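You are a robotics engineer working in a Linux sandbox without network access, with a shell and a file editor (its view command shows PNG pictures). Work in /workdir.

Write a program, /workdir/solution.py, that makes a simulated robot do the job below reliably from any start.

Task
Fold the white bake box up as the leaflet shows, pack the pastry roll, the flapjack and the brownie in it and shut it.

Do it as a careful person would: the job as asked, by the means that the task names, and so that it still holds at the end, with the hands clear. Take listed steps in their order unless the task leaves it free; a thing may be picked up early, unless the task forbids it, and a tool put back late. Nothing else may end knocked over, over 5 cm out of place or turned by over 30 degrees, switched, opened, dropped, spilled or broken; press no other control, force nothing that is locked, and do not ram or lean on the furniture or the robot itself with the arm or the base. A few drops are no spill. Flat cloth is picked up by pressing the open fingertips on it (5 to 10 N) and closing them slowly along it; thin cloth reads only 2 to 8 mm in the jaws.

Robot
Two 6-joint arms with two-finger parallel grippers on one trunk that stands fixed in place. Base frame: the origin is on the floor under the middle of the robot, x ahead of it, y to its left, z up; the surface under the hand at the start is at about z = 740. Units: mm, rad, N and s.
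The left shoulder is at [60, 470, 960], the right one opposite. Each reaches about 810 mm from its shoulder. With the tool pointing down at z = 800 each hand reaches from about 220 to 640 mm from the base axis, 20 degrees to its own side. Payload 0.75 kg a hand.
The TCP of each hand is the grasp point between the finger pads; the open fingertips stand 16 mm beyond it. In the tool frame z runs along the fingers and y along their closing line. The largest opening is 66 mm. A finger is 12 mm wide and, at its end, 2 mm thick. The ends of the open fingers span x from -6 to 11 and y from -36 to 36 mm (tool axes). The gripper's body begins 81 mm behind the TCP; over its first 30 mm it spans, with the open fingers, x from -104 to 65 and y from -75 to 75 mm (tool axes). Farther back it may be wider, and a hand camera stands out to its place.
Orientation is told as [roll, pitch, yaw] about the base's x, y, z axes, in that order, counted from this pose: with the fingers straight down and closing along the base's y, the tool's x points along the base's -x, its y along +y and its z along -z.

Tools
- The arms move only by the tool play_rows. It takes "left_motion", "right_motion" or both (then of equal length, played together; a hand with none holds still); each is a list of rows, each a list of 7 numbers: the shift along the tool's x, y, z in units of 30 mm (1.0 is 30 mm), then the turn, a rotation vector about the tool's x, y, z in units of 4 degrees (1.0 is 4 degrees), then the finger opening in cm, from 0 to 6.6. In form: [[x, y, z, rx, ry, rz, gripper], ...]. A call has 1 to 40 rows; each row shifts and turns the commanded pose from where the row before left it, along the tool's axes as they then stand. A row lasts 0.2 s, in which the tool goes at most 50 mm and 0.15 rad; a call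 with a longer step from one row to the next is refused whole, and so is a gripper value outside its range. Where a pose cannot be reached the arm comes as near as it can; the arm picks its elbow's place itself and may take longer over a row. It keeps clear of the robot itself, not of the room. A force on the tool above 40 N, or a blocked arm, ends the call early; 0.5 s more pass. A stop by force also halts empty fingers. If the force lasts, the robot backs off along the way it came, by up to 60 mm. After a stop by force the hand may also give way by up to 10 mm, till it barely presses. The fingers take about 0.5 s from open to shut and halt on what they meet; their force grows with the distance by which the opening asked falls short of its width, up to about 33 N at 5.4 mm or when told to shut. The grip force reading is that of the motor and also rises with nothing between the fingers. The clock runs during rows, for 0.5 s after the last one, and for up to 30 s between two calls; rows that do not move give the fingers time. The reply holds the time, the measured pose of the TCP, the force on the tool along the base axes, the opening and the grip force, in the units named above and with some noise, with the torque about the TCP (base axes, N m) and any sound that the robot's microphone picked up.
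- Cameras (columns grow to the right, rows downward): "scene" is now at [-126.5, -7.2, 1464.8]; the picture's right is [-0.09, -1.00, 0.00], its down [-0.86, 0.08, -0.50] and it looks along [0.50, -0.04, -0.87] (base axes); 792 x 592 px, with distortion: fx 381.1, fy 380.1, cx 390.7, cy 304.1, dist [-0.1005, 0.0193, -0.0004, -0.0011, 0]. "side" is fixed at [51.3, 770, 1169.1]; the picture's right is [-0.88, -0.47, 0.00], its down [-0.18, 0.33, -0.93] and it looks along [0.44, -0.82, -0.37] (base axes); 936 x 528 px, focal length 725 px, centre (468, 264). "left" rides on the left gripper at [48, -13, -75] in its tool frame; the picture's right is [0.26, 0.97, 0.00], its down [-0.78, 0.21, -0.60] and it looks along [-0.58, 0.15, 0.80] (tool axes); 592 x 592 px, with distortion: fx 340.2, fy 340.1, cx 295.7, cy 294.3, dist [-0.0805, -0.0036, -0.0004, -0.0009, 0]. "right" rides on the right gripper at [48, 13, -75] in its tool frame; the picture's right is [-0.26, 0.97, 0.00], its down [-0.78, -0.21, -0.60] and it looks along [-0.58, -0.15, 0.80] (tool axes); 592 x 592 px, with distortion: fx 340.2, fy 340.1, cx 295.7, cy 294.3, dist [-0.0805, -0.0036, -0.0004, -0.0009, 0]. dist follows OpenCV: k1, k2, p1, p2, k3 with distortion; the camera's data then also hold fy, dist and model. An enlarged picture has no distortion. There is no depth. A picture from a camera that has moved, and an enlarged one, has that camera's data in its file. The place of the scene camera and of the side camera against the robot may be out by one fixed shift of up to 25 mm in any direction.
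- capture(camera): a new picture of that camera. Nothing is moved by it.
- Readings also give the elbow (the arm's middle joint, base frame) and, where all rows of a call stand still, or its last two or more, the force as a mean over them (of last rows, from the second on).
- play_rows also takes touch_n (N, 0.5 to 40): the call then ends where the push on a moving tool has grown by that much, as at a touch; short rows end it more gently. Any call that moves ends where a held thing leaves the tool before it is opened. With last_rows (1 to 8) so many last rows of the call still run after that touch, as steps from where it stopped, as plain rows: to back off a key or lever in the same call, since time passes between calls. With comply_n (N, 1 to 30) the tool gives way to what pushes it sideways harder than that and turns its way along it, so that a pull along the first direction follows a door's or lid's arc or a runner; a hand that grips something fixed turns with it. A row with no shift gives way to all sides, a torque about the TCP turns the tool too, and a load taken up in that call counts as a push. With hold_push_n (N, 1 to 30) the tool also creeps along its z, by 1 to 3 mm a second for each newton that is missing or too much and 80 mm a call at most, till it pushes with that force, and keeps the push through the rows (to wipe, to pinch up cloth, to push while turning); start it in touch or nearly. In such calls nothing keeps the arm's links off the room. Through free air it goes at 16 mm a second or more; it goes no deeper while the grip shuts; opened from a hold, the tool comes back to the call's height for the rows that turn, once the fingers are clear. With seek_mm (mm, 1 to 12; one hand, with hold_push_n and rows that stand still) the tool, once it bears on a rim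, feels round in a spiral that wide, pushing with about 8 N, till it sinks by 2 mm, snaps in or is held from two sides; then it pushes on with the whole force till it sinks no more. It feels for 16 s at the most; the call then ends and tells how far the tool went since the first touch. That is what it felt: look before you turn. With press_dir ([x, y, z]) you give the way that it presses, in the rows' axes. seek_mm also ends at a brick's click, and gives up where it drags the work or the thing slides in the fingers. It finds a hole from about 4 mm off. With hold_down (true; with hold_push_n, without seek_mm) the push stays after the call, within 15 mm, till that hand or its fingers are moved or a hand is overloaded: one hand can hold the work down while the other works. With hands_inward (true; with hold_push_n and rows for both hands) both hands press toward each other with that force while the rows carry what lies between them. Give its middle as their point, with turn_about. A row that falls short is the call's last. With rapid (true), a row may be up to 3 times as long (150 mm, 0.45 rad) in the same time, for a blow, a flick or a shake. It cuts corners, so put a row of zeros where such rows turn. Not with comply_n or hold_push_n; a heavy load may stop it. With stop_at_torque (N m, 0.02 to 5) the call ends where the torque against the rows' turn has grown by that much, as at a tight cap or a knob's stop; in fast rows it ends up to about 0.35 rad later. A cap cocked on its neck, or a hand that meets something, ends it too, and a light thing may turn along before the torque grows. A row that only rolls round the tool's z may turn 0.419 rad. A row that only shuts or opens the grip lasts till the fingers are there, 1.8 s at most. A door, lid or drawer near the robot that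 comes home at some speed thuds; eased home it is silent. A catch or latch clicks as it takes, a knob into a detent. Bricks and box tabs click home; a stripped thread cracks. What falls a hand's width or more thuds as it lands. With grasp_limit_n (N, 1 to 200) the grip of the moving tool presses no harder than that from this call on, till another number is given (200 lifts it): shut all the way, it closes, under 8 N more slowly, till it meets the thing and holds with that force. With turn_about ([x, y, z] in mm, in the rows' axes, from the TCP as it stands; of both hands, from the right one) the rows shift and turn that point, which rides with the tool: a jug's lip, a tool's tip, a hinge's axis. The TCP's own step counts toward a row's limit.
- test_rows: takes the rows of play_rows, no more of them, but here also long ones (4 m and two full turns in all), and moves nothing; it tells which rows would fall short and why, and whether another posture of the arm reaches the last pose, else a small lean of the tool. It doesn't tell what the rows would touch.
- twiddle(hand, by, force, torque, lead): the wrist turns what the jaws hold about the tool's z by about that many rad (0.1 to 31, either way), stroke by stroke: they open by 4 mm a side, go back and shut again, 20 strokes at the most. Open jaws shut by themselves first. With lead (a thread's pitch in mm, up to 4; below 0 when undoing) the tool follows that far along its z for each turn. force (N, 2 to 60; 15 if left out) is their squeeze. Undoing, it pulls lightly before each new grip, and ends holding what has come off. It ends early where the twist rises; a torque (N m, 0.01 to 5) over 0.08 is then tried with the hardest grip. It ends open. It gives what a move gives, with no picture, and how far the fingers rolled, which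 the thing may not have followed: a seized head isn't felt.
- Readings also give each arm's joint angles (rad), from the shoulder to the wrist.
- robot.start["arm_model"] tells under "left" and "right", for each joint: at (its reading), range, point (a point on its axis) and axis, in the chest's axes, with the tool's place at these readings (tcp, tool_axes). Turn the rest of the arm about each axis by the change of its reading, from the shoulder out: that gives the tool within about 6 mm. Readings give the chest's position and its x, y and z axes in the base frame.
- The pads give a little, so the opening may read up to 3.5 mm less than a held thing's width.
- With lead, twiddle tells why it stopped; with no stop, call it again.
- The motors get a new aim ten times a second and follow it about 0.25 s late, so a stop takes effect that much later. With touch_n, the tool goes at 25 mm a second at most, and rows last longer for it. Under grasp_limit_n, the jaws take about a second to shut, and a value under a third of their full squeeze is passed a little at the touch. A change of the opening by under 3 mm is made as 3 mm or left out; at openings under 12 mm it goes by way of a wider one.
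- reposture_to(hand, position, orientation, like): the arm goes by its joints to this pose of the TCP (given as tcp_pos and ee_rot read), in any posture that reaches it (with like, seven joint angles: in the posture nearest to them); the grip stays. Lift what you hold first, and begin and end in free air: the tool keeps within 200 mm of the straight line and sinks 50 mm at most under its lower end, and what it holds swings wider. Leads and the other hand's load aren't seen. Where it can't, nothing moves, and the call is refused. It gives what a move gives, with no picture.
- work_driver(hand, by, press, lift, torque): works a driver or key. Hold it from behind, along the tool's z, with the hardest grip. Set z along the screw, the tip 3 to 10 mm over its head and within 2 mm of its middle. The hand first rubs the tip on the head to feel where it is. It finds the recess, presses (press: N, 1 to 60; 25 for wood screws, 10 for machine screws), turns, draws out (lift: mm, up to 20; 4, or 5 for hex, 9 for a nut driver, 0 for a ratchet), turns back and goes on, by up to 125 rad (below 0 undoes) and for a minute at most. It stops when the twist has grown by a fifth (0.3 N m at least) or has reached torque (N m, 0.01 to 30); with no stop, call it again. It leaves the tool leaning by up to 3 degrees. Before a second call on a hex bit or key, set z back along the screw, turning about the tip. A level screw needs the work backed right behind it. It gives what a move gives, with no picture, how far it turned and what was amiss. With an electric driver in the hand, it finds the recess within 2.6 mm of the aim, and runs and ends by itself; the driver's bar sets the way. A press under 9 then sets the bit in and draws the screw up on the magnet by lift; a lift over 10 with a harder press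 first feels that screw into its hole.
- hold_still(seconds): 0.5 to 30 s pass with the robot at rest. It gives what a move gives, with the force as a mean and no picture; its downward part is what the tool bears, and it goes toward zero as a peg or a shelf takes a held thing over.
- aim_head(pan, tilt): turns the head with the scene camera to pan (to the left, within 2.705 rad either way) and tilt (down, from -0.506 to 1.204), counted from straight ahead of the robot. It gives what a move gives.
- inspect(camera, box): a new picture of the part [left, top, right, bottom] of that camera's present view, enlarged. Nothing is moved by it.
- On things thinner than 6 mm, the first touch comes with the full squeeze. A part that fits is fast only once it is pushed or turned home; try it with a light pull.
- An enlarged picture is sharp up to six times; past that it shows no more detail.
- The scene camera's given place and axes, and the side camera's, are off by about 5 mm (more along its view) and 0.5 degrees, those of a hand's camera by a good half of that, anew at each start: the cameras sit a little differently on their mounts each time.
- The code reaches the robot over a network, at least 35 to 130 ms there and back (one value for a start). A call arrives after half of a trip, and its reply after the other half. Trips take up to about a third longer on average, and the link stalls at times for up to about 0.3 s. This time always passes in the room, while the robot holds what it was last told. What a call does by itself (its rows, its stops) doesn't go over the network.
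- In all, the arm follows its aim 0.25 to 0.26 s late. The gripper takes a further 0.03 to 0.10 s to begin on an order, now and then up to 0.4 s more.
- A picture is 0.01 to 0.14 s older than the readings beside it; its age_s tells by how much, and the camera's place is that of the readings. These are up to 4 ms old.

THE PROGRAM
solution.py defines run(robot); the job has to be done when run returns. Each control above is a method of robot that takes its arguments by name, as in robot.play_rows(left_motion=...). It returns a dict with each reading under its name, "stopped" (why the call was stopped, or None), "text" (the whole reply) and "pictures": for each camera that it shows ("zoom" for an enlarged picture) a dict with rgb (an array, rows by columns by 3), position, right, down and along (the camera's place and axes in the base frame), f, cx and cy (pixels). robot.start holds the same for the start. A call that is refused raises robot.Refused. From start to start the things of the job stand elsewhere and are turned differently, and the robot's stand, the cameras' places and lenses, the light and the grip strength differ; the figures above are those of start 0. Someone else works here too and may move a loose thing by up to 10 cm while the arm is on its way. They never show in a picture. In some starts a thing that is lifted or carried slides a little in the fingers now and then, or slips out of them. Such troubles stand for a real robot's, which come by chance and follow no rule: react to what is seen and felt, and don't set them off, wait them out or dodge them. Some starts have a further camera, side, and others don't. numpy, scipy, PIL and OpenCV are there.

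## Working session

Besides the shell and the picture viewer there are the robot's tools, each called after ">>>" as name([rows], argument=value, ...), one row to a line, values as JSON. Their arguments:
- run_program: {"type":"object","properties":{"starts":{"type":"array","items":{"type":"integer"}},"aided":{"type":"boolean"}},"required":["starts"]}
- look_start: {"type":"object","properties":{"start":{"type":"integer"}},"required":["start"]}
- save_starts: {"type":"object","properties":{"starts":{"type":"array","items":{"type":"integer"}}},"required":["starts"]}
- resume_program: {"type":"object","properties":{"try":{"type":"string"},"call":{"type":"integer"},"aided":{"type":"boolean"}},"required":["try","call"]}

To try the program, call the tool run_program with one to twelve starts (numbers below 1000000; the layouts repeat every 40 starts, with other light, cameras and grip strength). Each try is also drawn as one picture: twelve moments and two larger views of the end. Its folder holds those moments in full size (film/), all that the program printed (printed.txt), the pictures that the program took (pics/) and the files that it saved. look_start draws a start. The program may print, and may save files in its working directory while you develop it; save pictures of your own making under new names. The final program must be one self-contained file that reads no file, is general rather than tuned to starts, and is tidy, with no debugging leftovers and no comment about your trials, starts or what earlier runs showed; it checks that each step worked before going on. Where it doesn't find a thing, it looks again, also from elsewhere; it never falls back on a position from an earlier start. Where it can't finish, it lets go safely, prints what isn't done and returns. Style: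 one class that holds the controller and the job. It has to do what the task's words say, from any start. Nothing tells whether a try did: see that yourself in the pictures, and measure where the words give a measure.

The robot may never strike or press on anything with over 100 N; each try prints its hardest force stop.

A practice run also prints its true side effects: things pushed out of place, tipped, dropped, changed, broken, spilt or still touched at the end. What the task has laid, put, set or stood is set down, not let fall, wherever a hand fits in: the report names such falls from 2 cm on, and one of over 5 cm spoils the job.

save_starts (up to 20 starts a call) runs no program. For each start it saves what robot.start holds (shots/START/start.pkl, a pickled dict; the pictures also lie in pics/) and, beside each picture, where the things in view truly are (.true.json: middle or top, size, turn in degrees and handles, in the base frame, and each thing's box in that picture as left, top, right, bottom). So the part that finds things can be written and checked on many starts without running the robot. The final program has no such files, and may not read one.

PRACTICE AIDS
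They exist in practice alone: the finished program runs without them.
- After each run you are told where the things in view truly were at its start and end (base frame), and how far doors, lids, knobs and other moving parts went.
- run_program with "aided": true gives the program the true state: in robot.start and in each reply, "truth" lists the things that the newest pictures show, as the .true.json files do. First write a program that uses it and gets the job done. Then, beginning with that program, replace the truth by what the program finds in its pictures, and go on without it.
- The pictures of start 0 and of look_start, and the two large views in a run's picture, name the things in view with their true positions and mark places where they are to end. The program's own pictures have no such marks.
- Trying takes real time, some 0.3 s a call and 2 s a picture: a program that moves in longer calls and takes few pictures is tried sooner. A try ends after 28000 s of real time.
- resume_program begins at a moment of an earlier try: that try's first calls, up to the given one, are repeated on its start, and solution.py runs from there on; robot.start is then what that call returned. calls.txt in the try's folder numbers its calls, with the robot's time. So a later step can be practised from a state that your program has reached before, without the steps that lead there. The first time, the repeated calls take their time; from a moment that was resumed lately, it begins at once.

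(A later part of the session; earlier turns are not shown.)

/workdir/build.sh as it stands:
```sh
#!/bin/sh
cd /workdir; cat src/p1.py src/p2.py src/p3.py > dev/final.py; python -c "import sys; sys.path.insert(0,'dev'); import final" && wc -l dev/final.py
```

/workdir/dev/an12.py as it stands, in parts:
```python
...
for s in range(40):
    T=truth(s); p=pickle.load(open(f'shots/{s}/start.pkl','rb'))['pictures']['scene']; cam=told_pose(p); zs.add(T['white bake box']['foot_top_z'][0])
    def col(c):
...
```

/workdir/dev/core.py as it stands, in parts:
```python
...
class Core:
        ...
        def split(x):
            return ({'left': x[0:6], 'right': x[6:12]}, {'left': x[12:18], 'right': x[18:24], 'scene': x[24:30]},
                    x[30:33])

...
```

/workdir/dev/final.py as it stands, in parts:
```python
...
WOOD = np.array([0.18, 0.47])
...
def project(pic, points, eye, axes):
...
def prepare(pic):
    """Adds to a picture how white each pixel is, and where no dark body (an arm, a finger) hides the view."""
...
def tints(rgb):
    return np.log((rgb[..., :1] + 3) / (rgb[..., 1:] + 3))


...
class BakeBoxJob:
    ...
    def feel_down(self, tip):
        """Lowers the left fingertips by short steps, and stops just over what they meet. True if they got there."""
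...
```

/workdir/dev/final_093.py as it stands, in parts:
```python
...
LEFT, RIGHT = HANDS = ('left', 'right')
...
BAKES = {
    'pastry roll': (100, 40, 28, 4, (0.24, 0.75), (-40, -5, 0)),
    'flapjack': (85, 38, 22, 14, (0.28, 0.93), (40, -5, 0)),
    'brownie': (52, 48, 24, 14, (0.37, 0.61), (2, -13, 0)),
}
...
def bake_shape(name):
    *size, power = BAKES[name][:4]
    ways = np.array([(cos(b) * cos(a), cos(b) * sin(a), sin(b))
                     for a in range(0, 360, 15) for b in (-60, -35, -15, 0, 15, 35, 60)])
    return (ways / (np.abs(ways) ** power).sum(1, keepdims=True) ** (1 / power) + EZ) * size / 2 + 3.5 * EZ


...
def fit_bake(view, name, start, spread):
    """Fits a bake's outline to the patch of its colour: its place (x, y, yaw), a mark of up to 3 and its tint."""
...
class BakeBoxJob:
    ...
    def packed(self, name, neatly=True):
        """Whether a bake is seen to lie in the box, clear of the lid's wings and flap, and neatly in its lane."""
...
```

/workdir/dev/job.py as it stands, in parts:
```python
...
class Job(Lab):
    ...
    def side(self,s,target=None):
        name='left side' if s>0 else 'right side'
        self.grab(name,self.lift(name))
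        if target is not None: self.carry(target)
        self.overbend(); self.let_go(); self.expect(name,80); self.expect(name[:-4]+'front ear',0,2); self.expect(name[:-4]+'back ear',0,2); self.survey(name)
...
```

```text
truly, at the start (base frame, mm): white bake box middle [448.0, -120.0, 741.0], turned -158.0 degrees; pastry roll middle [469.0, 172.0, 758.0], turned -98.0 degrees; white bake box inside top [449.0, -122.0, 743.0], turned -158.0 degrees; flapjack middle [396.0, 188.0, 755.0], turned -107.0 degrees; brownie middle [320.0, 205.0, 756.0], turned -94.0 degrees; baking sheet middle [396.0, 188.0, 744.0], turned -102.0 degrees; white bake box inner wall middle [389.0, 25.0, 741.0], turned to -0.0 degrees (shut 90.0, open 0.0); white bake box right front ear middle [302.0, -72.0, 741.0], turned to -0.0 degrees (shut 90.0, open 0.0); white bake box wall top middle [400.0, -1.0, 741.0], turned to -0.0 degrees (shut 90.0, open 0.0); white bake box right side middle [340.0, -164.0, 741.0], turned to 0.0 degrees (shut 90.0, open 0.0); white bake box front wall middle [411.0, -28.0, 741.0], turned to -0.0 degrees (shut 90.0, open 0.0); white bake box left front ear middle [519.0, 17.0, 741.0], turned to -0.0 degrees (shut 90.0, open 0.0); white bake box right back ear middle [378.0, -256.0, 741.0], turned to 0.0 degrees (shut 90.0, open 0.0); white bake box back wall middle [486.0, -213.0, 741.0], turned to -0.0 degrees (shut 90.0, open 0.0); orange t-shirt middle [584.0, 504.0, 775.0], its own corners (two of the hem, then the upper outer ends) [[644.0, 528.0, 741.0], [593.0, 481.0, 741.0], [478.0, 515.0, 741.0], [560.0, 543.0, 741.0]], the middle of its top edge [568.0, 525.0, 817.0], 17% lying open; white bake box left side middle [557.0, -76.0, 741.0],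 turned to 0.0 degrees (shut 90.0, open 0.0)
truly, at the end (base frame, mm): white bake box middle [400.0, -222.0, 741.0], turned -154.0 degrees; pastry roll middle [470.0, 172.0, 758.0], turned -98.0 degrees; white bake box inside top [401.0, -223.0, 743.0], turned -154.0 degrees; flapjack middle [395.0, 187.0, 755.0], turned -108.0 degrees; brownie middle [320.0, 199.0, 756.0], turned -99.0 degrees; white bake box right lid wing middle [392.0, -446.0, 742.0], turned to 0.0 degrees (shut 90.0, open 0.0); white bake box right back ear middle [339.0, -362.0, 742.0], turned to 0.2 degrees (shut 90.0, open 0.0); orange t-shirt middle [584.0, 504.0, 775.0], its own corners (two of the hem, then the upper outer ends) [[644.0, 528.0, 741.0], [593.0, 481.0, 741.0], [478.0, 515.0, 741.0], [560.0, 543.0, 741.0]], the middle of its top edge [568.0, 525.0, 817.0], 17% lying open; white bake box lid flap middle [525.0, -477.0, 742.0], turned to 0.0 degrees (shut 90.0, open 0.0); white bake box lid middle [486.0, -396.0, 742.0], turned to 0.0 degrees (shut 90.0, open 0.0); white bake box right side middle [295.0, -273.0, 742.0], turned to 0.1 degrees (shut 90.0, open 0.0); white bake box back wall middle [444.0, -312.0, 741.0], turned to 0.0 degrees (shut 90.0, open 0.0); baking sheet middle [396.0, 188.0, 744.0], turned -102.0 degrees; white bake box left lid wing middle [583.0, -353.0, 742.0], turned to 0.0 degrees (shut 90.0, open 0.0); lens cloth middle [537.0, -826.0, 756.0], its own corners [[509.0, -752.0, 741.0], [517.0, -833.0, 741.0], [601.0, -942.0, 741.0], [479.0, -852.0, 741.0]], 24% lying open; white bake box right front ear middle [251.0, -183.0, 742.0], turned to 0.0 degrees (shut 90.0, open 0.0)
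truly, parts that move: white bake box inner wall turns from 90 (shut) to 0 (open) degrees: -0 at the start, -0 to -0 on the way, 0 at the end; white bake box right front ear turns from 90 (shut) to 0 (open) degrees: -0 at the start, -0 to -0 on the way, 0 at the end; white bake box wall top turns from 90 (shut) to 0 (open) degrees: -0 at the start, -0 to -0 on the way, 0 at the end; white bake box right side turns from 90 (shut) to 0 (open) degrees: 0 at the start, 0 to 0.1 on the way, 0.1 at the end; white bake box front wall turns from 90 (shut) to 0 (open) degrees: -0 at the start, -0 to 0.1 on the way, 0.1 at the end; white bake box left front ear turns from 90 (shut) to 0 (open) degrees: -0 at the start, -0 to -0 on the way, 0 at the end; white bake box right back ear turns from 90 (shut) to 0 (open) degrees: 0 at the start, 0 to 0.2 on the way, 0.2 at the end; white bake box back wall turns from 90 (shut) to 0 (open) degrees: -0 at the start, -0 to -0 on the way, 0 at the end
fl1 pa6 fl1 pa1 fl1 pa1
ended at step 3 call 568 time 1316.1

start 19: the program ran to its end; ended at 1041 s after 468 calls; force stops 0; side effects: bake roll was dropped, not set down; pastry roll was let fall 6 cm into its place; picture: runs/095_start19/film.png
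truly, at the start (base frame, mm): white bake box middle [395.0, -194.0, 741.0], turned -179.0 degrees; pastry roll middle [417.0, 202.0, 758.0], turned -29.0 degrees; white bake box inside top [395.0, -195.0, 743.0], turned -179.0 degrees; flapjack middle [376.0, 139.0, 755.0], turned -38.0 degrees; brownie middle [333.0, 74.0, 756.0], turned -25.0 degrees; baking sheet middle [376.0, 139.0, 744.0], turned -33.0 degrees; white bake box right front ear middle [276.0, -96.0, 741.0], turned to -0.0 degrees (shut 90.0, open 0.0); white bake box front wall middle [393.0, -94.0, 741.0], turned to -0.0 degrees (shut 90.0, open 0.0); white bake box wall top middle [393.0, -65.0, 741.0], turned to -0.0 degrees (shut 90.0, open 0.0); white bake box right side middle [278.0, -196.0, 741.0], turned to 0.0 degrees (shut 90.0, open 0.0); white bake box inner wall middle [392.0, -37.0, 741.0], turned to -0.0 degrees (shut 90.0, open 0.0); white bake box left front ear middle [510.0, -92.0, 741.0], turned to -0.0 degrees (shut 90.0, open 0.0); white bake box right back ear middle [280.0, -295.0, 741.0], turned to 0.0 degrees (shut 90.0, open 0.0); white bake box back wall middle [397.0, -293.0, 741.0], turned to -0.0 degrees (shut 90.0, open 0.0); white bake box left side middle [512.0, -192.0, 741.0], turned to 0.0 degrees (shut 90.0, open 0.0); orange t-shirt middle [534.0, 454.0, 775.0], its own corners (two of the hem, then the upper outer ends) [[594.0, 478.0, 741.0], [543.0, 431.0, 741.0], [428.0, 465.0, 741.0], [510.0, 493.0, 741.0]], the middle of its top edge [518.0, 475.0, 817.0], 17% lying open
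truly, at the end (base frame, mm): white bake box middle [409.0, -226.0, 741.0], turned 180.0 degrees; pastry roll middle [418.0, 199.0, 758.0], turned -28.0 degrees; white bake box inside top [409.0, -227.0, 743.0], turned 180.0 degrees; flapjack middle [376.0, 136.0, 755.0], turned -39.0 degrees; brownie middle [331.0, 72.0, 756.0], turned -26.0 degrees; white bake box lid flap middle [408.0, -510.0, 741.0], turned to 0.0 degrees (shut 90.0, open 0.0); white bake box right lid wing middle [302.0, -423.0, 742.0], turned to 0.0 degrees (shut 90.0, open 0.0); white bake box lid middle [409.0, -420.0, 742.0], turned to -0.0 degrees (shut 90.0, open 0.0); orange t-shirt middle [534.0, 454.0, 775.0], its own corners (two of the hem, then the upper outer ends) [[594.0, 478.0, 741.0], [543.0, 431.0, 741.0], [428.0, 465.0, 741.0], [510.0, 493.0, 741.0]], the middle of its top edge [518.0, 475.0, 817.0], 17% lying open; white bake box right back ear middle [292.0, -325.0, 742.0], turned to 0.1 degrees (shut 90.0, open 0.0); white bake box left lid wing middle [515.0, -423.0, 742.0], turned to 0.0 degrees (shut 90.0, open 0.0); white bake box back wall middle [409.0, -325.0, 742.0], turned to 0.0 degrees (shut 90.0, open 0.0); white bake box left back ear middle [526.0, -325.0, 742.0], turned to 0.1 degrees (shut 90.0, open 0.0); white bake box right side middle [292.0, -225.0, 742.0], turned to 0.1 degrees (shut 90.0, open 0.0); lens cloth middle [487.0, -876.0, 756.0], its own corners [[459.0, -802.0, 741.0], [467.0, -883.0, 741.0], [551.0, -992.0, 741.0], [429.0, -902.0, 741.0]], 24% lying open; baking sheet middle [376.0, 139.0, 744.0], turned -33.0 degrees
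truly, parts that move: white bake box right front ear turns from 90 (shut) to 0 (open) degrees: -0 at the start, -0 to -0 on the way, 0 at the end; white bake box front wall turns from 90 (shut) to 0 (open) degrees: -0 at the start, -0 to -0 on the way, 0 at the end; white bake box wall top turns from 90 (shut) to 0 (open) degrees: -0 at the start, -0 to -0 on the way, -0 at the end; white bake box right side turns from 90 (shut) to 0 (open) degrees: 0 at the start, 0 to 0.1 on the way, 0.1 at the end; white bake box inner wall turns from 90 (shut) to 0 (open) degrees: -0 at the start, -0 to -0 on the way, -0 at the end; white bake box left front ear turns from 90 (shut) to 0 (open) degrees: -0 at the start, -0 to -0 on the way, 0 at the end; white bake box right back ear turns from 90 (shut) to 0 (open) degrees: 0 at the start, 0 to 0.1 on the way, 0.1 at the end; white bake box back wall turns from 90 (shut) to 0 (open) degrees: -0 at the start, -0 to -0 on the way, 0 at the end
fl1 pa1 fl1 pa3 fl1 pa1
ended at step 3 call 468 time 1041.0

start 22: the program ran to its end; ended at 916 s after 426 calls; force stops 0; side effects: bake flapjack was dropped, not set down; flapjack was let fall 6 cm into its place; picture: runs/095_start22/film.png
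truly, at the start (base frame, mm): white bake box middle [452.0, -207.0, 741.0], turned -177.0 degrees; pastry roll middle [402.0, 203.0, 758.0], turned 13.0 degrees; white bake box inside top [452.0, -209.0, 743.0], turned -177.0 degrees; flapjack middle [414.0, 129.0, 755.0], turned 4.0 degrees; brownie middle [426.0, 52.0, 756.0], turned 17.0 degrees; white bake box right front ear middle [330.0, -113.0, 741.0], turned to -0.0 degrees (shut 90.0, open 0.0); white bake box right side middle [335.0, -213.0, 741.0], turned to 0.0 degrees (shut 90.0, open 0.0); baking sheet middle [414.0, 129.0, 744.0], turned 9.0 degrees; white bake box front wall middle [446.0, -107.0, 741.0], turned to -0.0 degrees (shut 90.0, open 0.0); white bake box wall top middle [445.0, -78.0, 741.0], turned to -0.0 degrees (shut 90.0, open 0.0); white bake box inner wall middle [443.0, -50.0, 741.0], turned to -0.0 degrees (shut 90.0, open 0.0); white bake box right back ear middle [340.0, -312.0, 741.0], turned to 0.0 degrees (shut 90.0, open 0.0); white bake box back wall middle [457.0, -306.0, 741.0], turned to -0.0 degrees (shut 90.0, open 0.0); white bake box left front ear middle [563.0, -101.0, 741.0], turned to -0.0 degrees (shut 90.0, open 0.0); white bake box left side middle [569.0, -201.0, 741.0], turned to 0.0 degrees (shut 90.0, open 0.0); white bake box right lid wing middle [356.0, -410.0, 741.0], turned to 0.0 degrees (shut 90.0, open 0.0)
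truly, at the end (base frame, mm): white bake box middle [415.0, -227.0, 742.0], turned -176.0 degrees; pastry roll middle [401.0, 202.0, 758.0], turned 13.0 degrees; white bake box inside top [415.0, -228.0, 743.0], turned -176.0 degrees; flapjack middle [435.0, 108.0, 763.0], turned 5.0 degrees; brownie middle [425.0, 49.0, 756.0], turned 17.0 degrees; white bake box right lid wing middle [322.0, -431.0, 742.0], turned to 0.0 degrees (shut 90.0, open 0.0); white bake box lid flap middle [434.0, -510.0, 741.0], turned to 0.0 degrees (shut 90.0, open 0.0); white bake box lid middle [428.0, -420.0, 741.0], turned to 0.0 degrees (shut 90.0, open 0.0); white bake box right back ear middle [305.0, -334.0, 742.0], turned to 0.1 degrees (shut 90.0, open 0.0); orange t-shirt middle [584.0, 454.0, 775.0], its own corners (two of the hem, then the upper outer ends) [[644.0, 478.0, 741.0], [593.0, 431.0, 741.0], [478.0, 465.0, 741.0], [560.0, 493.0, 741.0]], the middle of its top edge [568.0, 475.0, 817.0], 17% lying open; white bake box back wall middle [422.0, -326.0, 742.0], turned to -0.0 degrees (shut 90.0, open 0.0); white bake box left lid wing middle [534.0, -416.0, 742.0], turned to 0.0 degrees (shut 90.0, open 0.0); white bake box right side middle [298.0, -235.0, 742.0], turned to 0.1 degrees (shut 90.0, open 0.0); white bake box left back ear middle [538.0, -318.0, 742.0], turned to 0.1 degrees (shut 90.0, open 0.0); baking sheet middle [414.0, 129.0, 744.0], turned 9.0 degrees; lens cloth middle [537.0, -876.0, 756.0], its own corners [[509.0, -802.0, 741.0], [517.0, -883.0, 741.0], [601.0, -992.0, 741.0], [479.0, -902.0, 741.0]], 24% lying open
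truly, parts that move: white bake box right front ear turns from 90 (shut) to 0 (open) degrees: -0 at the start, -0 to -0 on the way, -0 at the end; white bake box right side turns from 90 (shut) to 0 (open) degrees: 0 at the start, 0 to 0.1 on the way, 0.1 at the end; white bake box front wall turns from 90 (shut) to 0 (open) degrees: -0 at the start, -0 to 0.1 on the way, 0.1 at the end; white bake box wall top turns from 90 (shut) to 0 (open) degrees: -0 at the start, -0 to -0 on the way, 0 at the end; white bake box inner wall turns from 90 (shut) to 0 (open) degrees: -0 at the start, -0 to -0 on the way, 0 at the end; white bake box right back ear turns from 90 (shut) to 0 (open) degrees: 0 at the start, 0 to 0.1 on the way, 0.1 at the end; white bake box back wall turns from 90 (shut) to 0 (open) degrees: -0 at the start, -0 to -0 on the way, -0 at the end; white bake box left front ear turns from 90 (shut) to 0 (open) degrees: -0 at the start, -0 to -0 on the way, -0 at the end
fl1 pa1 fl2 pa1 fl0X
ended at step 3 call 426 time 915.5

start 27: the program ran to its end; ended at 1131 s after 495 calls; force stops 0; side effects: none; picture: runs/095_start27/film.png
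truly, at the start (base frame, mm): white bake box middle [490.0, -186.0, 741.0], turned 175.0 degrees; pastry roll middle [451.0, 93.0, 758.0], turned -76.0 degrees; white bake box inside top [490.0, -188.0, 743.0], turned 175.0 degrees; flapjack middle [377.0, 80.0, 755.0], turned -85.0 degrees; brownie middle [300.0, 67.0, 756.0], turned -72.0 degrees; baking sheet middle [377.0, 80.0, 744.0], turned -80.0 degrees; white bake box right side middle [374.0, -175.0, 741.0], turned to 0.0 degrees (shut 90.0, open 0.0); white bake box right back ear middle [364.0, -274.0, 741.0], turned to 0.0 degrees (shut 90.0, open 0.0); white bake box right front ear middle [383.0, -76.0, 741.0], turned to -0.0 degrees (shut 90.0, open 0.0); white bake box back wall middle [481.0, -286.0, 741.0], turned to -0.0 degrees (shut 90.0, open 0.0); white bake box front wall middle [500.0, -87.0, 741.0], turned to -0.0 degrees (shut 90.0, open 0.0); white bake box wall top middle [502.0, -58.0, 741.0], turned to -0.0 degrees (shut 90.0, open 0.0); white bake box right lid wing middle [366.0, -373.0, 741.0], turned to 0.0 degrees (shut 90.0, open 0.0); white bake box inner wall middle [505.0, -30.0, 741.0], turned to -0.0 degrees (shut 90.0, open 0.0); white bake box lid middle [472.0, -380.0, 741.0], turned to 0.0 degrees (shut 90.0, open 0.0); white bake box left side middle [607.0, -197.0, 741.0], turned to 0.0 degrees (shut 90.0, open 0.0)
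truly, at the end (base frame, mm): white bake box middle [437.0, -221.0, 742.0], turned 177.0 degrees; pastry roll middle [450.0, 93.0, 758.0], turned -74.0 degrees; white bake box inside top [437.0, -223.0, 743.0], turned 177.0 degrees; flapjack middle [378.0, 78.0, 755.0], turned -85.0 degrees; brownie middle [299.0, 67.0, 756.0], turned -72.0 degrees; white bake box lid flap middle [423.0, -505.0, 741.0], turned to 0.0 degrees (shut 90.0, open 0.0); white bake box right lid wing middle [321.0, -413.0, 742.0], turned to 0.0 degrees (shut 90.0, open 0.0); white bake box lid middle [428.0, -415.0, 741.0], turned to 0.0 degrees (shut 90.0, open 0.0); orange t-shirt middle [584.0, 454.0, 775.0], its own corners (two of the hem, then the upper outer ends) [[644.0, 479.0, 741.0], [593.0, 431.0, 741.0], [478.0, 465.0, 741.0], [559.0, 493.0, 741.0]], the middle of its top edge [568.0, 475.0, 817.0], 17% lying open; white bake box right back ear middle [315.0, -315.0, 742.0], turned to 0.1 degrees (shut 90.0, open 0.0); white bake box left lid wing middle [534.0, -423.0, 742.0], turned to 0.0 degrees (shut 90.0, open 0.0); white bake box back wall middle [432.0, -321.0, 742.0], turned to -0.0 degrees (shut 90.0, open 0.0); white bake box left back ear middle [549.0, -326.0, 742.0], turned to 0.2 degrees (shut 90.0, open 0.0); white bake box right side middle [320.0, -215.0, 742.0], turned to 0.1 degrees (shut 90.0, open 0.0); lens cloth middle [537.0, -876.0, 756.0], its own corners [[509.0, -801.0, 741.0], [518.0, -882.0, 741.0], [602.0, -992.0, 741.0], [479.0, -902.0, 741.0]], 24% lying open
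truly, parts that move: white bake box right side turns from 90 (shut) to 0 (open) degrees: 0 at the start, 0 to 0.1 on the way, 0.1 at the end; white bake box right back ear turns from 90 (shut) to 0 (open) degrees: 0 at the start, 0 to 0.1 on the way, 0.1 at the end; white bake box right front ear turns from 90 (shut) to 0 (open) degrees: -0 at the start, -0 to -0 on the way, 0 at the end; white bake box back wall turns from 90 (shut) to 0 (open) degrees: -0 at the start, -0 to -0 on the way, -0 at the end; white bake box front wall turns from 90 (shut) to 0 (open) degrees: -0 at the start, -0 to -0 on the way, 0 at the end; white bake box wall top turns from 90 (shut) to 0 (open) degrees: -0 at the start, -0 to -0 on the way, 0 at the end; white bake box right lid wing turns from 90 (shut) to 0 (open) degrees: 0 at the start, 0 to 0 on the way, 0 at the end; white bake box inner wall turns from 90 (shut) to 0 (open) degrees: -0 at the start, -0 to -0 on the way, -0 at the end
fl1 pa1 fl4 pa1 fl1 pa2
ended at step 3 call 495 time 1131.3

start 33: the program ran to its end; ended at 985 s after 450 calls; force stops 0; side effects: bake roll was dropped, not set down; bake flapjack was dropped, not set down; pastry roll was let fall 7 cm into its place; flapjack was let fall 6 cm into its place; picture: runs/095_start33/film.png
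truly, at the start (base frame, mm): white bake box middle [392.0, -229.0, 741.0], turned -167.0 degrees; pastry roll middle [468.0, 188.0, 758.0], turned -24.0 degrees; white bake box inside top [393.0, -230.0, 743.0], turned -167.0 degrees; flapjack middle [433.0, 122.0, 755.0], turned -33.0 degrees; brownie middle [396.0, 53.0, 756.0], turned -20.0 degrees; white bake box back wall middle [415.0, -326.0, 741.0], turned to -0.0 degrees (shut 90.0, open 0.0); baking sheet middle [433.0, 122.0, 744.0], turned -28.0 degrees; white bake box right side middle [278.0, -256.0, 741.0], turned to 0.0 degrees (shut 90.0, open 0.0); white bake box right back ear middle [301.0, -352.0, 741.0], turned to 0.0 degrees (shut 90.0, open 0.0); white bake box left side middle [506.0, -202.0, 741.0], turned to 0.0 degrees (shut 90.0, open 0.0); white bake box left back ear middle [529.0, -298.0, 741.0], turned to 0.0 degrees (shut 90.0, open 0.0); white bake box front wall middle [369.0, -131.0, 741.0], turned to -0.0 degrees (shut 90.0, open 0.0); white bake box lid middle [437.0, -418.0, 741.0], turned to 0.0 degrees (shut 90.0, open 0.0); white bake box inner wall middle [356.0, -76.0, 741.0], turned to -0.0 degrees (shut 90.0, open 0.0); white bake box right lid wing middle [334.0, -445.0, 741.0], turned to 0.0 degrees (shut 90.0, open 0.0); white bake box right front ear middle [255.0, -158.0, 741.0], turned to -0.0 degrees (shut 90.0, open 0.0)
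truly, at the end (base frame, mm): white bake box middle [392.0, -229.0, 741.0], turned -167.0 degrees; pastry roll middle [470.0, 187.0, 758.0], turned -24.0 degrees; white bake box inside top [393.0, -230.0, 743.0], turned -167.0 degrees; flapjack middle [433.0, 124.0, 755.0], turned -32.0 degrees; brownie middle [396.0, 53.0, 756.0], turned -20.0 degrees; white bake box right lid wing middle [334.0, -445.0, 741.0], turned to 0.0 degrees (shut 90.0, open 0.0); white bake box lid flap middle [457.0, -505.0, 741.0], turned to 0.0 degrees (shut 90.0, open 0.0); orange t-shirt middle [534.0, 454.0, 775.0], its own corners (two of the hem, then the upper outer ends) [[594.0, 478.0, 741.0], [543.0, 431.0, 741.0], [428.0, 465.0, 741.0], [510.0, 493.0, 741.0]], the middle of its top edge [518.0, 475.0, 817.0], 17% lying open; white bake box lid middle [437.0, -418.0, 741.0], turned to 0.0 degrees (shut 90.0, open 0.0); white bake box right back ear middle [301.0, -352.0, 741.0], turned to 0.0 degrees (shut 90.0, open 0.0); white bake box back wall middle [415.0, -326.0, 741.0], turned to -0.0 degrees (shut 90.0, open 0.0); white bake box left lid wing middle [541.0, -396.0, 741.0], turned to 0.0 degrees (shut 90.0, open 0.0); white bake box right side middle [278.0, -256.0, 741.0], turned to 0.0 degrees (shut 90.0, open 0.0); white bake box left back ear middle [529.0, -298.0, 741.0], turned to 0.0 degrees (shut 90.0, open 0.0); lens cloth middle [487.0, -876.0, 756.0], its own corners [[459.0, -802.0, 741.0], [467.0, -883.0, 741.0], [551.0, -992.0, 741.0], [429.0, -902.0, 741.0]], 24% lying open
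truly, parts that move: white bake box back wall turns from 90 (shut) to 0 (open) degrees: -0 at the start, -0 to -0 on the way, -0 at the end; white bake box right side turns from 90 (shut) to 0 (open) degrees: 0 at the start, 0 to 0 on the way, 0 at the end; white bake box right back ear turns from 90 (shut) to 0 (open) degrees: 0 at the start, 0 to 0 on the way, 0 at the end; white bake box left side turns from 90 (shut) to 0 (open) degrees: 0 at the start, 0 to 0 on the way, 0 at the end; white bake box left back ear turns from 90 (shut) to 0 (open) degrees: 0 at the start, 0 to 0 on the way, 0 at the end; white bake box front wall turns from 90 (shut) to 0 (open) degrees: -0 at the start, -0 to -0 on the way, -0 at the end; white bake box lid turns from 90 (shut) to 0 (open) degrees: 0 at the start, 0 to 0 on the way, 0 at the end; white bake box inner wall turns from 90 (shut) to 0 (open) degrees: -0 at the start, -0 to -0 on the way, -0 at the end
fl1 pa1 fl1 pa1 fl2 pa2
ended at step 3 call 450 time 985.0
```

```bash
cd /workdir; cp dev/final_093.py solution.py; for s in 3 12 22; do echo "== $s"; grep -h "####\|SIGHT\|FINGERS\|HANDIER\|BLOCKED\|TRUE\|TROUBLE\|LIFTED" runs/095_start$s/log.txt | awk -v s=$s '/#### pastry/{c++} (s!=22 && c==1) || (s==22)' | tail -n $([ $s = 22 ] && echo 14 || echo 44) | cut -c1-170; done
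```

```text
== 3
[169]   SIGHT pa gap 38 mark 1.47 h 0 true h 0 tilt 0 err 12,-2,-1
[169]   FINGERS cost 0 along 0 open 62 lean 30
[183]   TRUE pa 501,241,781 y-49 t2 fl 494,258,755 y-13 t0 br 483,183,756 y-1 t0
[189]   SIGHT pa gap -18 mark 1.20 h 25 true h 23 tilt 2 err 7,-4,-4
[193]   TRUE pa 501,241,781 y-49 t2 fl 494,258,755 y-13 t0 br 483,183,756 y-1 t0
[195]   FINGERS cost 10 along 20 open 62 lean 30
[195]   HANDIER 0,0,0 tilt 0
[198]   BLOCKED 35 over
[204]   TRUE pa 499,221,766 y-8 t36 fl 495,264,755 y-6 t0 br 483,174,755 y-8 t0
[211]   SIGHT pa gap -19 mark 0.27 h 0 true h 8 tilt 36 err -21,14,-78
[215]   TRUE pa 499,221,766 y-8 t36 fl 495,264,755 y-6 t0 br 483,174,755 y-8 t0
[217]   FINGERS cost 10 along 20 open 62 lean 30
[217]   HANDIER 0,0,0 tilt 0
[229]   TRUE pa 497,251,767 y4 t48 fl 490,286,755 y4 t0 br 483,174,755 y-8 t0
[233]   SIGHT pa gap -13 mark 0.80 h 0 true h 9 tilt 48 err 18,2,3
[237]   TRUE pa 497,251,767 y4 t48 fl 490,286,755 y4 t0 br 483,174,755 y-8 t0
[239]   FINGERS cost 39 along 29 open 62 lean 30
[239]   HANDIER -0,-30,0 tilt 0
[244]   BLOCKED 17 over
[257]   TRUE pa 498,224,764 y8 t89 fl 491,288,755 y5 t0 br 483,174,755 y-8 t0
[264]   SIGHT pa gap -19 mark -0.20 h 0 true h 6 tilt 89 err 15,63,-2
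[270]   TRUE pa 498,224,764 y8 t89 fl 491,288,755 y5 t0 br 483,174,755 y-8 t0
[271]   TRUE pa 498,224,764 y8 t89 fl 491,288,755 y5 t0 br 483,174,755 y-8 t0
[277]   SIGHT pa gap -18 mark -0.23 h 0 true h 6 tilt 89 err 15,63,-3
[283]   TRUE pa 498,224,764 y8 t89 fl 491,288,755 y5 t0 br 483,174,755 y-8 t0
[286]   TRUE pa 498,224,764 y8 t89 fl 491,288,755 y5 t0 br 483,174,755 y-8 t0
[291]   SIGHT pa gap -18 mark 0.03 h 0 true h 6 tilt 89 err 7,64,-0
[297]   TRUE pa 498,224,764 y8 t89 fl 491,288,755 y5 t0 br 483,174,755 y-8 t0
[298]   TRUE pa 498,224,764 y8 t89 fl 491,288,755 y5 t0 br 483,174,755 y-8 t0
[304]   SIGHT pa gap -18 mark -0.14 h 0 true h 6 tilt 89 err 15,64,-3
[308]   TRUE pa 498,224,764 y8 t89 fl 491,288,755 y5 t0 br 483,174,755 y-8 t0
[310]   FINGERS cost 0 along 0 open 62 lean 30
[318]   LIFTED w37
[327] #### result pa7
[327] #### flapjack
[331]   TRUE pa 499,222,764 y9 t89 fl 495,333,755 y-6 t0 br 483,174,755 y-8 t0
[338]   SIGHT fl gap -19 mark 1.75 h 0 true h 0 tilt 0 err -7,-0,-5
[338]   FINGERS cost 0 along 0 open 60 lean 30
[352]   TRUE pa 499,223,764 y9 t89 fl 490,168,777 y-19 t0 br 483,174,755 y-8 t0
[359]   SIGHT fl gap -20 mark 1.92 h 25 true h 22 tilt 0 err 1,-3,-0
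[359]   FINGERS cost 0 along 0 open 60 lean 30
[367]   LIFTED w36
[380]   TRUE pa 499,211,764 y3 t89 fl 501,257,755 y-13 t0 br 484,171,755 y-4 t0
[380] #### result fl1
== 12
[204]   SIGHT pa gap 32 mark 1.77 h 0 true h 0 tilt 0 err -0,-1,-0
[204]   FINGERS cost 0 along 0 open 62 lean 30
[220] TROUBLE the pastry roll is not to be seen
[227]   TRUE pa 409,175,780 y-124 t0 fl 398,185,755 y-104 t0 br 320,199,756 y-99 t0
[232]   SIGHT pa gap -19 mark 1.40 h 9 true h 22 tilt 0 err -15,-1,24
[232]   FINGERS cost 0 along 0 open 62 lean 30
[240]   LIFTED w23
[246] TROUBLE it has slipped out of the fingers
[254]   TRUE pa 408,172,764 y-104 t90 fl 378,189,755 y-104 t0 br 320,199,756 y-99 t0
[258]   SIGHT pa gap -3 mark 1.50 h 0 true h 6 tilt 90 err -32,12,-0
[258]   FINGERS cost 59 along 0 open 52 lean 30
[262]   BLOCKED 23 over
[269]   TRUE pa 405,172,761 y-105 t90 fl 375,190,755 y-105 t0 br 320,199,756 y-99 t0
[276]   SIGHT pa gap -18 mark 0.66 h 25 true h 3 tilt 90 err -30,-16,71
[281]   TRUE pa 405,172,761 y-105 t90 fl 375,190,755 y-105 t0 br 320,199,756 y-99 t0
[283]   TRUE pa 405,172,761 y-105 t90 fl 375,190,755 y-105 t0 br 320,199,756 y-99 t0
[290]   SIGHT pa gap -18 mark 0.55 h 0 true h 3 tilt 90 err -17,-12,70
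[294]   TRUE pa 405,172,761 y-105 t90 fl 375,190,755 y-105 t0 br 320,199,756 y-99 t0
[296]   FINGERS cost 5 along 10 open 62 lean 30
[300]   BLOCKED 23 over
[306]   TRUE pa 410,178,761 y-104 t90 fl 375,190,755 y-105 t0 br 320,199,756 y-99 t0
[311]   SIGHT pa gap -3 mark 1.55 h 0 true h 3 tilt 90 err -36,12,-1
[311]   FINGERS cost 54 along 0 open 52 lean 30
[315]   BLOCKED 22 over
[321]   TRUE pa 426,174,761 y-107 t90 fl 373,190,755 y-104 t0 br 320,199,756 y-99 t0
[328]   SIGHT pa gap 18 mark 1.18 h 0 true h 3 tilt 90 err 4,0,-3
[332]   TRUE pa 426,174,761 y-107 t90 fl 373,190,755 y-104 t0 br 320,199,756 y-99 t0
[334]   FINGERS cost 0 along 0 open 62 lean 30
[342]   LIFTED w24
[350] #### result pa6
[350] #### flapjack
[354]   TRUE pa 470,167,761 y-98 t90 fl 373,190,755 y-104 t0 br 320,199,756 y-99 t0
[358]   SIGHT fl gap 4 mark 2.41 h 0 true h 0 tilt 0 err -1,1,-1
[358]   FINGERS cost 14 along -29 open 60 lean 30
[358]   HANDIER 21,-21,0 tilt 0
[371]   TRUE pa 470,167,761 y-98 t90 fl 395,170,755 y-104 t0 br 320,199,756 y-99 t0
[376]   SIGHT fl gap 33 mark 2.27 h 0 true h 0 tilt 0 err -1,0,-0
[376]   FINGERS cost 0 along 0 open 60 lean 30
[390]   TRUE pa 470,167,761 y-98 t90 fl 324,195,779 y-120 t0 br 320,199,756 y-99 t0
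[394]   SIGHT fl gap -20 mark 1.86 h 25 true h 24 tilt 0 err -3,-2,0
[394]   FINGERS cost 0 along 0 open 60 lean 30
[402]   LIFTED w37
[415]   TRUE pa 470,167,761 y-98 t90 fl 397,189,755 y-107 t0 br 320,199,756 y-99 t0
[415] #### result fl1
== 22
[355]   TRUE pa 401,202,758 y13 t0 fl 417,128,755 y6 t0 br 425,49,756 y17 t0
[355] #### result pa1
[355] #### flapjack
[356]   TRUE pa 401,202,758 y13 t0 fl 417,128,755 y6 t0 br 425,49,756 y17 t0
[363]   SIGHT fl gap 32 mark 2.42 h 0 true h 0 tilt 0 err -2,-1,2
[363]   FINGERS cost 0 along 0 open 60 lean 30
[380] TROUBLE the flapjack is not to be seen
[387] TROUBLE the flapjack is not to be seen
[394] TROUBLE the flapjack is not to be seen
[401] TROUBLE the flapjack is not to be seen
[408] TROUBLE the flapjack is not to be seen
[415] TROUBLE the flapjack is not to be seen
[422] TROUBLE the flapjack is not to be seen
[426] #### result fl0X
```

```bash
cd /workdir; python - <<'E'
import glob,re,numpy as np
nom=[];oth=[]
for f in sorted(glob.glob('runs/095_*/log.txt')):
    for l in open(f):
        m=re.search(r'\[(\d+)\].*SIGHT (\w+) gap (-?\d+) mark (-?[\d.]+) h (\d+) true h (-?\d+) tilt ([\d.]+) err (-?\d+),(-?\d+),(-?\d+)',l)
        if m:
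            c,n,*v=m.groups(); v=[float(x) for x in v]
            (nom if v[3]<2 and v[4]<5 and v[2]==0 else oth).append((f.split('/')[1][9:],c,n,v))
N=np.array([x[3] for x in nom]); print(len(N),'mark',np.percentile(N[:,1],[0,10,50]),'err',np.percentile(np.hypot(N[:,5],N[:,6]),[50,90,100]))
print('start call name gap mark h trueh tilt ex ey eyaw')
for s,c,n,v in oth: print(s,c,n,*[f'{x:g}' for x in v],end=' | ')
E
```

```text
59 mark [0.76  1.498 2.17 ] err [ 3.16227766  5.47432222 12.16552506]
start call name gap mark h trueh tilt ex ey eyaw
0 162 fl -23 1.59 25 24 0 -1 -4 1 | 0 210 pa 32 1.28 0 6 90 11 4 -3 | 0 269 fl -16 0.58 0 15 20 5 -0 -4 | 0 303 pa 43 1.06 0 6 90 8 -1 -2 | 0 353 pa -19 0.92 25 28 90 -1 -3 0 | 0 371 pa -19 1.34 25 28 90 -5 -12 -1 | 0 417 fl -18 2.13 25 24 0 0 -3 -1 | 0 441 pa 37 0.83 0 6 90 9 3 -2 | 0 469 pa 12 2.27 0 0 180 2 -1 0 | 1 158 fl -21 0.91 25 24 0 2 -2 -1 | 1 172 fl -21 0.8 25 24 0 -8 -6 2 | 1 230 pa -18 1.35 17 22 0 6 7 -11 | 1 279 fl -16 1.76 25 24 0 1 -3 1 | 1 327 pa 2 0.46 0 6 90 14 3 -7 | 1 383 fl -11 2.18 25 24 0 2 -3 4 | 1 410 fl -10 2.17 9 19 28 6 -4 -12 | 1 441 pa 29 0.79 0 6 90 13 2 -2 | 1 468 pa -19 0.53 0 28 90 31 14 -2 | 12 171 fl -19 0.5 0 16 21 3 0 -3 | 12 232 pa -19 1.4 9 22 0 -15 -1 24 | 12 258 pa -3 1.5 0 6 90 -32 12 -0 | 12 276 pa -18 0.66 25 3 90 -30 -16 71 | 12 290 pa -18 0.55 0 3 90 -17 -12 70 | 12 311 pa -3 1.55 0 3 90 -36 12 -1 | 12 328 pa 18 1.18 0 3 90 4 0 -3 | 12 394 fl -20 1.86 25 24 0 -3 -2 0 | 12 423 pa 38 1.51 0 3 90 3 -6 -2 | 12 444 pa -18 0.98 0 25 90 21 12 -8 | 12 498 fl 30 2.25 0 0 180 -1 0 0 | 12 525 pa 44 1.29 0 5 90 4 -3 -3 | 12 549 pa 13 1.68 0 0 180 2 -1 -2 | 19 149 fl -21 1.76 25 24 0 3 -2 -2 | 19 199 pa 26 1.32 0 6 90 16 -2 3 | 19 249 fl -22 1.85 25 24 0 3 -2 -1 | 19 278 pa 25 0.77 0 6 90 11 -6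 9 | 19 306 pa -16 0.85 0 15 40 29 26 -8 | 19 322 pa -13 0.88 17 15 40 4 -1 0 | 19 397 fl -23 1.85 25 24 0 2 -2 -1 | 22 165 fl -0 2.06 17 13 20 -0 -3 3 | 22 215 pa -19 1.41 17 22 0 8 1 2 | 22 265 fl -23 2.1 25 24 0 -3 -1 -0 | 22 287 fl -6 2.19 17 14 19 -0 -3 5 | 22 334 pa -18 1.73 17 22 0 7 -5 1 | 27 149 fl -11 1.88 25 24 0 3 -2 -1 | 27 244 fl -23 1.81 25 24 0 3 -2 -0 | 27 266 fl -2 1.7 17 13 34 1 -1 -1 | 27 289 fl 5 1.81 0 4 0 5 3 -0 | 27 308 fl 21 1.8 0 4 10 6 4 -1 | 27 356 pa 32 1.56 0 6 90 9 -5 -1 | 27 430 pa 34 1.08 0 6 90 9 -1 -1 | 27 457 pa 9 2.25 0 0 180 4 -3 -0 | 27 475 pa 31 2.25 0 0 180 4 -3 -2 | 3 140 fl 4 1.75 0 13 22 16 -3 6 | 3 189 pa -18 1.2 25 23 2 7 -4 -4 | 3 211 pa -19 0.27 0 8 36 -21 14 -78 | 3 233 pa -13 0.8 0 9 48 18 2 3 | 3 264 pa -19 -0.2 0 6 89 15 63 -2 | 3 277 pa -18 -0.23 0 6 89 15 63 -3 | 3 291 pa -18 0.03 0 6 89 7 64 -0 | 3 304 pa -18 -0.14 0 6 89 15 64 -3 | 3 359 fl -20 1.92 25 22 0 1 -3 -0 | 3 389 pa -7 0.15 9 6 89 14 1 10 | 3 416 pa -19 -0.13 9 28 89 5 7 6 | 3 479 fl 7 1.17 0 8 90 13 -5 2 | 3 505 fl 11 1.16 0 8 90 10 4 -1 | 33 143 fl -20 1.79 25 24 0 -2 -2 -0 | 33 193 pa -17 1.38 25 22 0 3 -5 -2 | 33 289 pa -13 1.38 17 22 0 9 -5 -3 | 6 145 fl -20 1.96 17 24 0 -8 -5 -0 | 6 192 pa 28 0.94 0 8 89 9 3 -1 | 6 269 pa 28 1.14 0 6 90 6 4 -2 | 6 296 pa -19 0.87 25 28 90 4 -1 4 | 6 366 fl -5 1.73 25 23 0 -0 -3 2 | 6 393 pa 25 2.36 0 2 178 1 -3 3 | 6 414 pa 7 1.85 0 0 180 3 1 -0 | 9 138 fl -22 2.24 25 24 0 -6 -1 4 | 9 195 pa -8 1.34 0 6 90 9 -7 -13 | 9 242 fl -3 1.22 0 8 90 -2 6 4 | 9 251 fl -5 1.43 0 8 90 12 3 2 | 9 278 pa 30 0.92 0 6 90 8 1 6 | 9 305 pa -8 0.92 0 10 63 7 2 -1 | 9 318 pa -8 1.03 9 10 63 1 -2 -1 | 9 350 fl 24 0.76 0 8 90 1 1 -7 | 9 377 fl -23 1.35 0 26 99 24 2 24 | 9 393 fl -3 1.76 0 2 177 -5 0 3 | 9 421 pa 20 1.11 0 6 90 8 -7 -1 | 9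 449 pa -18 0.04 0 28 90 -0 5 4 | 9 462 pa -19 1.32 9 28 90 37 -11 2 | 
```

```bash
cd /workdir; cat > dev/cload.py <<'E'
import sys,glob,pickle,cv2,numpy as np
sys.path.insert(0,'/workdir/dev')
from final import *
def load(f):
    d=pickle.load(open(f,'rb')); pic,cam,png=d['view']; pic=dict(pic); pic['rgb']=cv2.imdecode(png,1); prepare(pic)
    card,wood=d['tints']; rgb=cv2.GaussianBlur(pic['smooth'],(0,0),1)
    pic['tints']=((tints(rgb)-card)*WOOD.sum()/(wood-card).sum()).astype(np.float32)
    black=(rgb[...,0]<0.28*np.percentile(rgb[...,0],95))&(pic['tints'][...,0]<0.2)
    pic['unhidden']=1-(black&(pic['clear']<0.5)).astype(np.float32)
    return d,pic,cam
E
python - <<'E'
import sys,re; sys.path.insert(0,'dev')
from cload import *
ims=[]
for run,c in (('22',378),('3',183),('3',257),('12',218),('12',254),('12',269)):
    f=min(glob.glob(f'runs/095_start{run}/colour*.pkl'),key=lambda f:abs(int(re.findall(r'colour(\d+)',f)[0])-c))
    d,pic,cam=load(f); t=d['truth']['flapjack'] or d['truth']['brownie']
    u=project(pic,np.array(t['centre']),*cam).astype(int); im=np.pad(pic['rgb'],((90,90),(90,90),(0,0)))[u[1]+15:u[1]+165,u[0]:u[0]+180]
    im=cv2.resize(im[...,::-1],(360,300),interpolation=cv2.INTER_CUBIC); cv2.putText(im,f[9:-4],(3,16),0,0.55,(0,255,255),1); ims.append(im)
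cv2.imwrite('pics/m2.png',np.vstack([np.hstack(ims[:3]),np.hstack(ims[3:])]))
seqs=[]
for f in sorted(glob.glob('runs/095_*/log.txt')):
    cur=[]
    for l in open(f):
        m=re.search(r'\[(\d+)\]\s+~feel_down.* lag (-?\d+),(-?\d+),(-?\d+)',l)
        if m: cur.append(int(m.group(4))); c=m.group(1)
        elif cur: seqs.append((f[14:-8],c,cur,'BLOCKED' in l)); cur=[]
ok=np.array([s[2] for s in seqs if not s[3]]); print(len(ok)); 
for k in range(4): print(k,dict(zip(*[x.tolist() for x in np.unique(ok[:,k],return_counts=True)])))
print('steps',dict(zip(*[x.tolist() for x in np.unique(np.diff(ok[:,:3]),return_counts=True)])))
print([s[:3] for s in seqs if s[3]])
E
```

```text
126
0 {-5: 1, -3: 2, -2: 3, -1: 16, 0: 45, 1: 42, 2: 17}
1 {-4: 1, -3: 2, -2: 3, -1: 29, 0: 52, 1: 28, 2: 9, 3: 2}
2 {-4: 2, -3: 3, -2: 15, -1: 31, 0: 39, 1: 23, 2: 7, 3: 3, 4: 2, 5: 1}
3 {-4: 2, -3: 3, -2: 18, -1: 25, 0: 38, 1: 21, 2: 7, 3: 4, 4: 2, 5: 2, 7: 2, 8: 2}
steps {-2: 21, -1: 78, 0: 106, 1: 40, 2: 4, 3: 2, 4: 1}
[('1', '338', [1, 1, 6, 0]), ('12', '262', [4, 7, 3]), ('12', '300', [4, 7, 3]), ('12', '315', [3, 6, 2]), ('19', '334', [0, 1, 6, -1]), ('19', '352', [1, 1, 7, -2]), ('3', '198', [12, 1]), ('3', '244', [1, 2, 8, -1]), ('3', '400', [2, 3, 7, -1]), ('6', '307', [1, 1, 6, 2]), ('9', '382', [0, 1, 5, 1])]
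```

View /workdir/pics/m2.png

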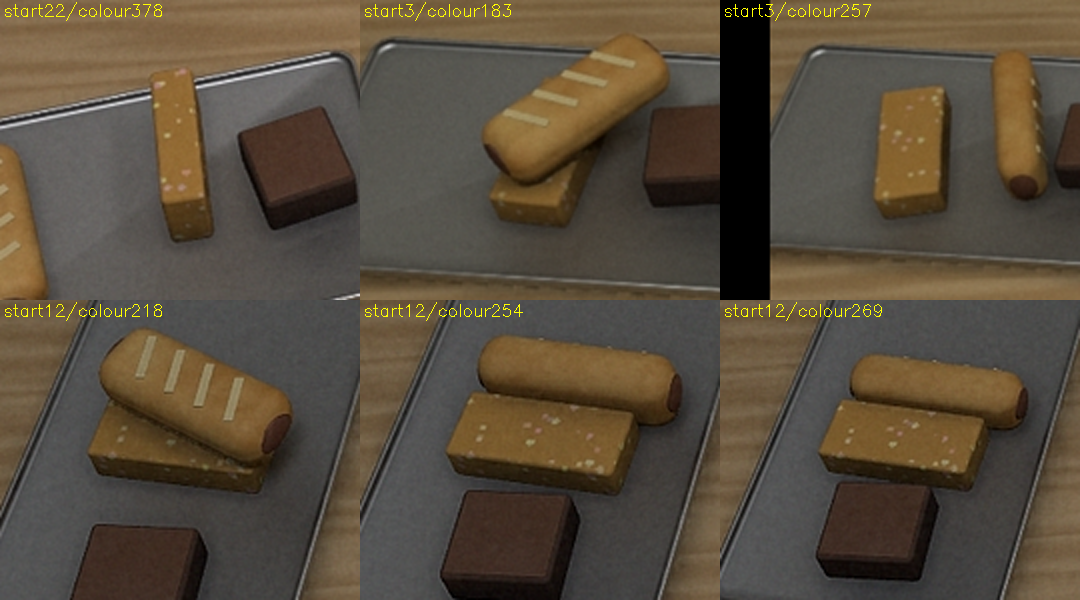

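```bash
cd /workdir; python - <<'E'
import sys; sys.path.insert(0,'dev'); from sub import sub
sub('p1','''def bake_shape(name):
    *size, power = BAKES[name][:4]
''','''def bake_shape(name, on_side=False):
    length, width, height, power = BAKES[name][:4]
    size = (length, height, width) if on_side else (length, width, height)
''')
sub('p1','''def fit_bake(view, name, start, spread):
    """Fits a bake's outline to the patch of its colour: its place (x, y, yaw), a mark of up to 3 and its tint."""
    (pic, cam), shape = view, bake_shape(name)
''','''def fit_outline(view, name, shape, start, spread):
    """Fits a bake's outline to the patch of its colour: its place (x, y, yaw), a mark of up to 3 and its tint."""
    pic, cam = view
''')
sub('p1','''def search_bakes(view, cell=3.):''','''def fit_bake(view, name, start, spread):
    """The fit of a bake that lies flat or, if that is clearly better, of a long one that has fallen on its side."""
    flat = fit_outline(view, name, bake_shape(name), start, spread)
    if name == 'brownie' or flat[1] > 2.2:
        return flat
    on_side = fit_outline(view, name, bake_shape(name, True), start, spread)
    return on_side if on_side[1] > flat[1] + 0.3 else flat


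def search_bakes(view, cell=3.):''')
# a bake that fell is judged by where it lies, like any other
sub('p3',"""            self.fallen = False
""","")
sub('p3',"self.packed(name) and not self.fallen, act, 10)","self.packed(name), act, 10)")
sub('p2',"self.carrying = self.fallen = self.clicked = False","self.carrying = self.clicked = False")
sub('p2',"        self.fallen, self.carrying = self.carrying, False\n","        carrying, self.carrying = self.carrying, False\n")
sub('p2',"if hand == LEFT and self.fallen and","if hand == LEFT and carrying and")
E
./build.sh; nproc; cat > dev/evalsearch.py <<'E'
import sys,re,time; sys.path.insert(0,'/workdir/dev')
from cload import *
import final_093 as old
from multiprocessing import Pool
cv2.setNumThreads(1)
def one(f):
    d=pickle.load(open(f,'rb'))
    if d['view'][0]['camera']!='scene': return
    d,pic,cam=load(f); out=[]
    t=time.time(); new=search_bakes((pic,cam)); t=time.time()-t; was=old.search_bakes((pic,cam))
    for n,tr in d['truth'].items():
        if not tr: continue
        c=np.array(tr['centre']); foot=tr['foot_top_z'][0]-744
        app=c[:2]+(c[:2]-cam[0][:2])*max(foot,0)/(cam[0][2]-c[2])
        e=[(r[n][:2]-app if n in r else np.array([999,0])) for r in (was,new)]
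        out.append((f[5:-4].replace('/colour',':'),n,tr['tilt'],foot,e[0],e[1],t))
    return out
fs=sorted(sum((glob.glob(f'runs/{r}_*/colour*.pkl') for r in sys.argv[1:]),[]))
with Pool(4) as p: R=[x for r in p.map(one,fs[::int(__import__('os').environ.get('EVERY',1))]) if r for x in r]
pickle.dump(R,open('/tmp/evalsearch.pkl','wb'))
runs={}
for r in R:
    if np.abs(r[4]).max()<25 and r[2]<3: runs.setdefault(r[0].split(':')[0],[]).append(r[4])
G={k:np.median(v,0) for k,v in runs.items()}
for label,test in (('flat',lambda r:(r[2]<10 or r[2]>170) and r[3]<3),('side',lambda r:70<r[2]<110 and r[3]<5),('other',lambda r:not((r[2]<10 or r[2]>170) and r[3]<3) and not(70<r[2]<110 and r[3]<5))):
    for n in BAKES:
        S=[r for r in R if test(r) and r[1]==n]
        if not S: continue
        E=np.array([[np.linalg.norm(r[k]-G[r[0].split(':')[0]]) for k in (4,5)] for r in S])
        print(label,n,len(S),'old/new: median',np.round(np.median(E,0),1),'>8:',(E>8).sum(0),'>20:',(E>20).sum(0),'missed',(E>500).sum(0),'worse:',[(r[0],round(e[0]),round(e[1])) for r,e in zip(S,E) if e[1]>e[0]+3][:5])
print('time',max(r[6] for r in R))
E
time python dev/evalsearch.py 095; time python dev/evalsearch.py 091
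```

```text
1857 dev/final.py
2
flat pastry roll 144 old/new: median [2.6 3.7] >8: [11 12] >20: [8 8] missed [7 0] worse: [('095_start12:568', 0, 8), ('095_start27:143', 2, 6), ('095_start27:170', 2, 6), ('095_start27:171', 2, 6), ('095_start27:219', 2, 5)]
flat flapjack 251 old/new: median [1.1 1.1] >8: [45 46] >20: [24 31] missed [12  5] worse: [('095_start0:339', 16, 26), ('095_start19:192', 1, 62), ('095_start19:298', 2, 39), ('095_start27:124', 1, 6), ('095_start27:125', 1, 6)]
flat brownie 327 old/new: median [1.6 1.6] >8: [28 28] >20: [20 20] missed [20 20] worse: []
side pastry roll 112 old/new: median [11.7  3.9] >8: [77 36] >20: [31 16] missed [17  3] worse: [('095_start19:192', 10, 64)]
side flapjack 45 old/new: median [41.1  2.6] >8: [40 15] >20: [25  8] missed [21  7] worse: []
other pastry roll 71 old/new: median [993.4  36.4] >8: [59 59] >20: [42 44] missed [36 32] worse: [('095_start1:223', 11, 21), ('095_start1:461', 15, 33), ('095_start19:312', 13, 38), ('095_start19:315', 12, 43)]
other flapjack 31 old/new: median [1.9 1.9] >8: [8 8] >20: [0 0] missed [0 0] worse: []
time 1.3518471717834473
flat pastry roll 88 old/new: median [2. 2.] >8: [1 1] >20: [1 1] missed [1 1] worse: []
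flat flapjack 88 old/new: median [1.7 2.4] >8: [0 7] >20: [0 0] missed [0 0] worse: [('091_start112:848', 4, 10), ('091_start112:885', 5, 9), ('091_start113:789', 1, 4), ('091_start114:817', 2, 7), ('091_start114:840', 1, 5)]
flat brownie 88 old/new: median [1.6 1.6] >8: [2 2] >20: [0 0] missed [0 0] worse: []
time 1.1770555973052979
real	2m44.912s
user	5m18.327s
sys	0m4.611s

real	0m41.358s
user	1m19.268s
sys	0m1.262s
```

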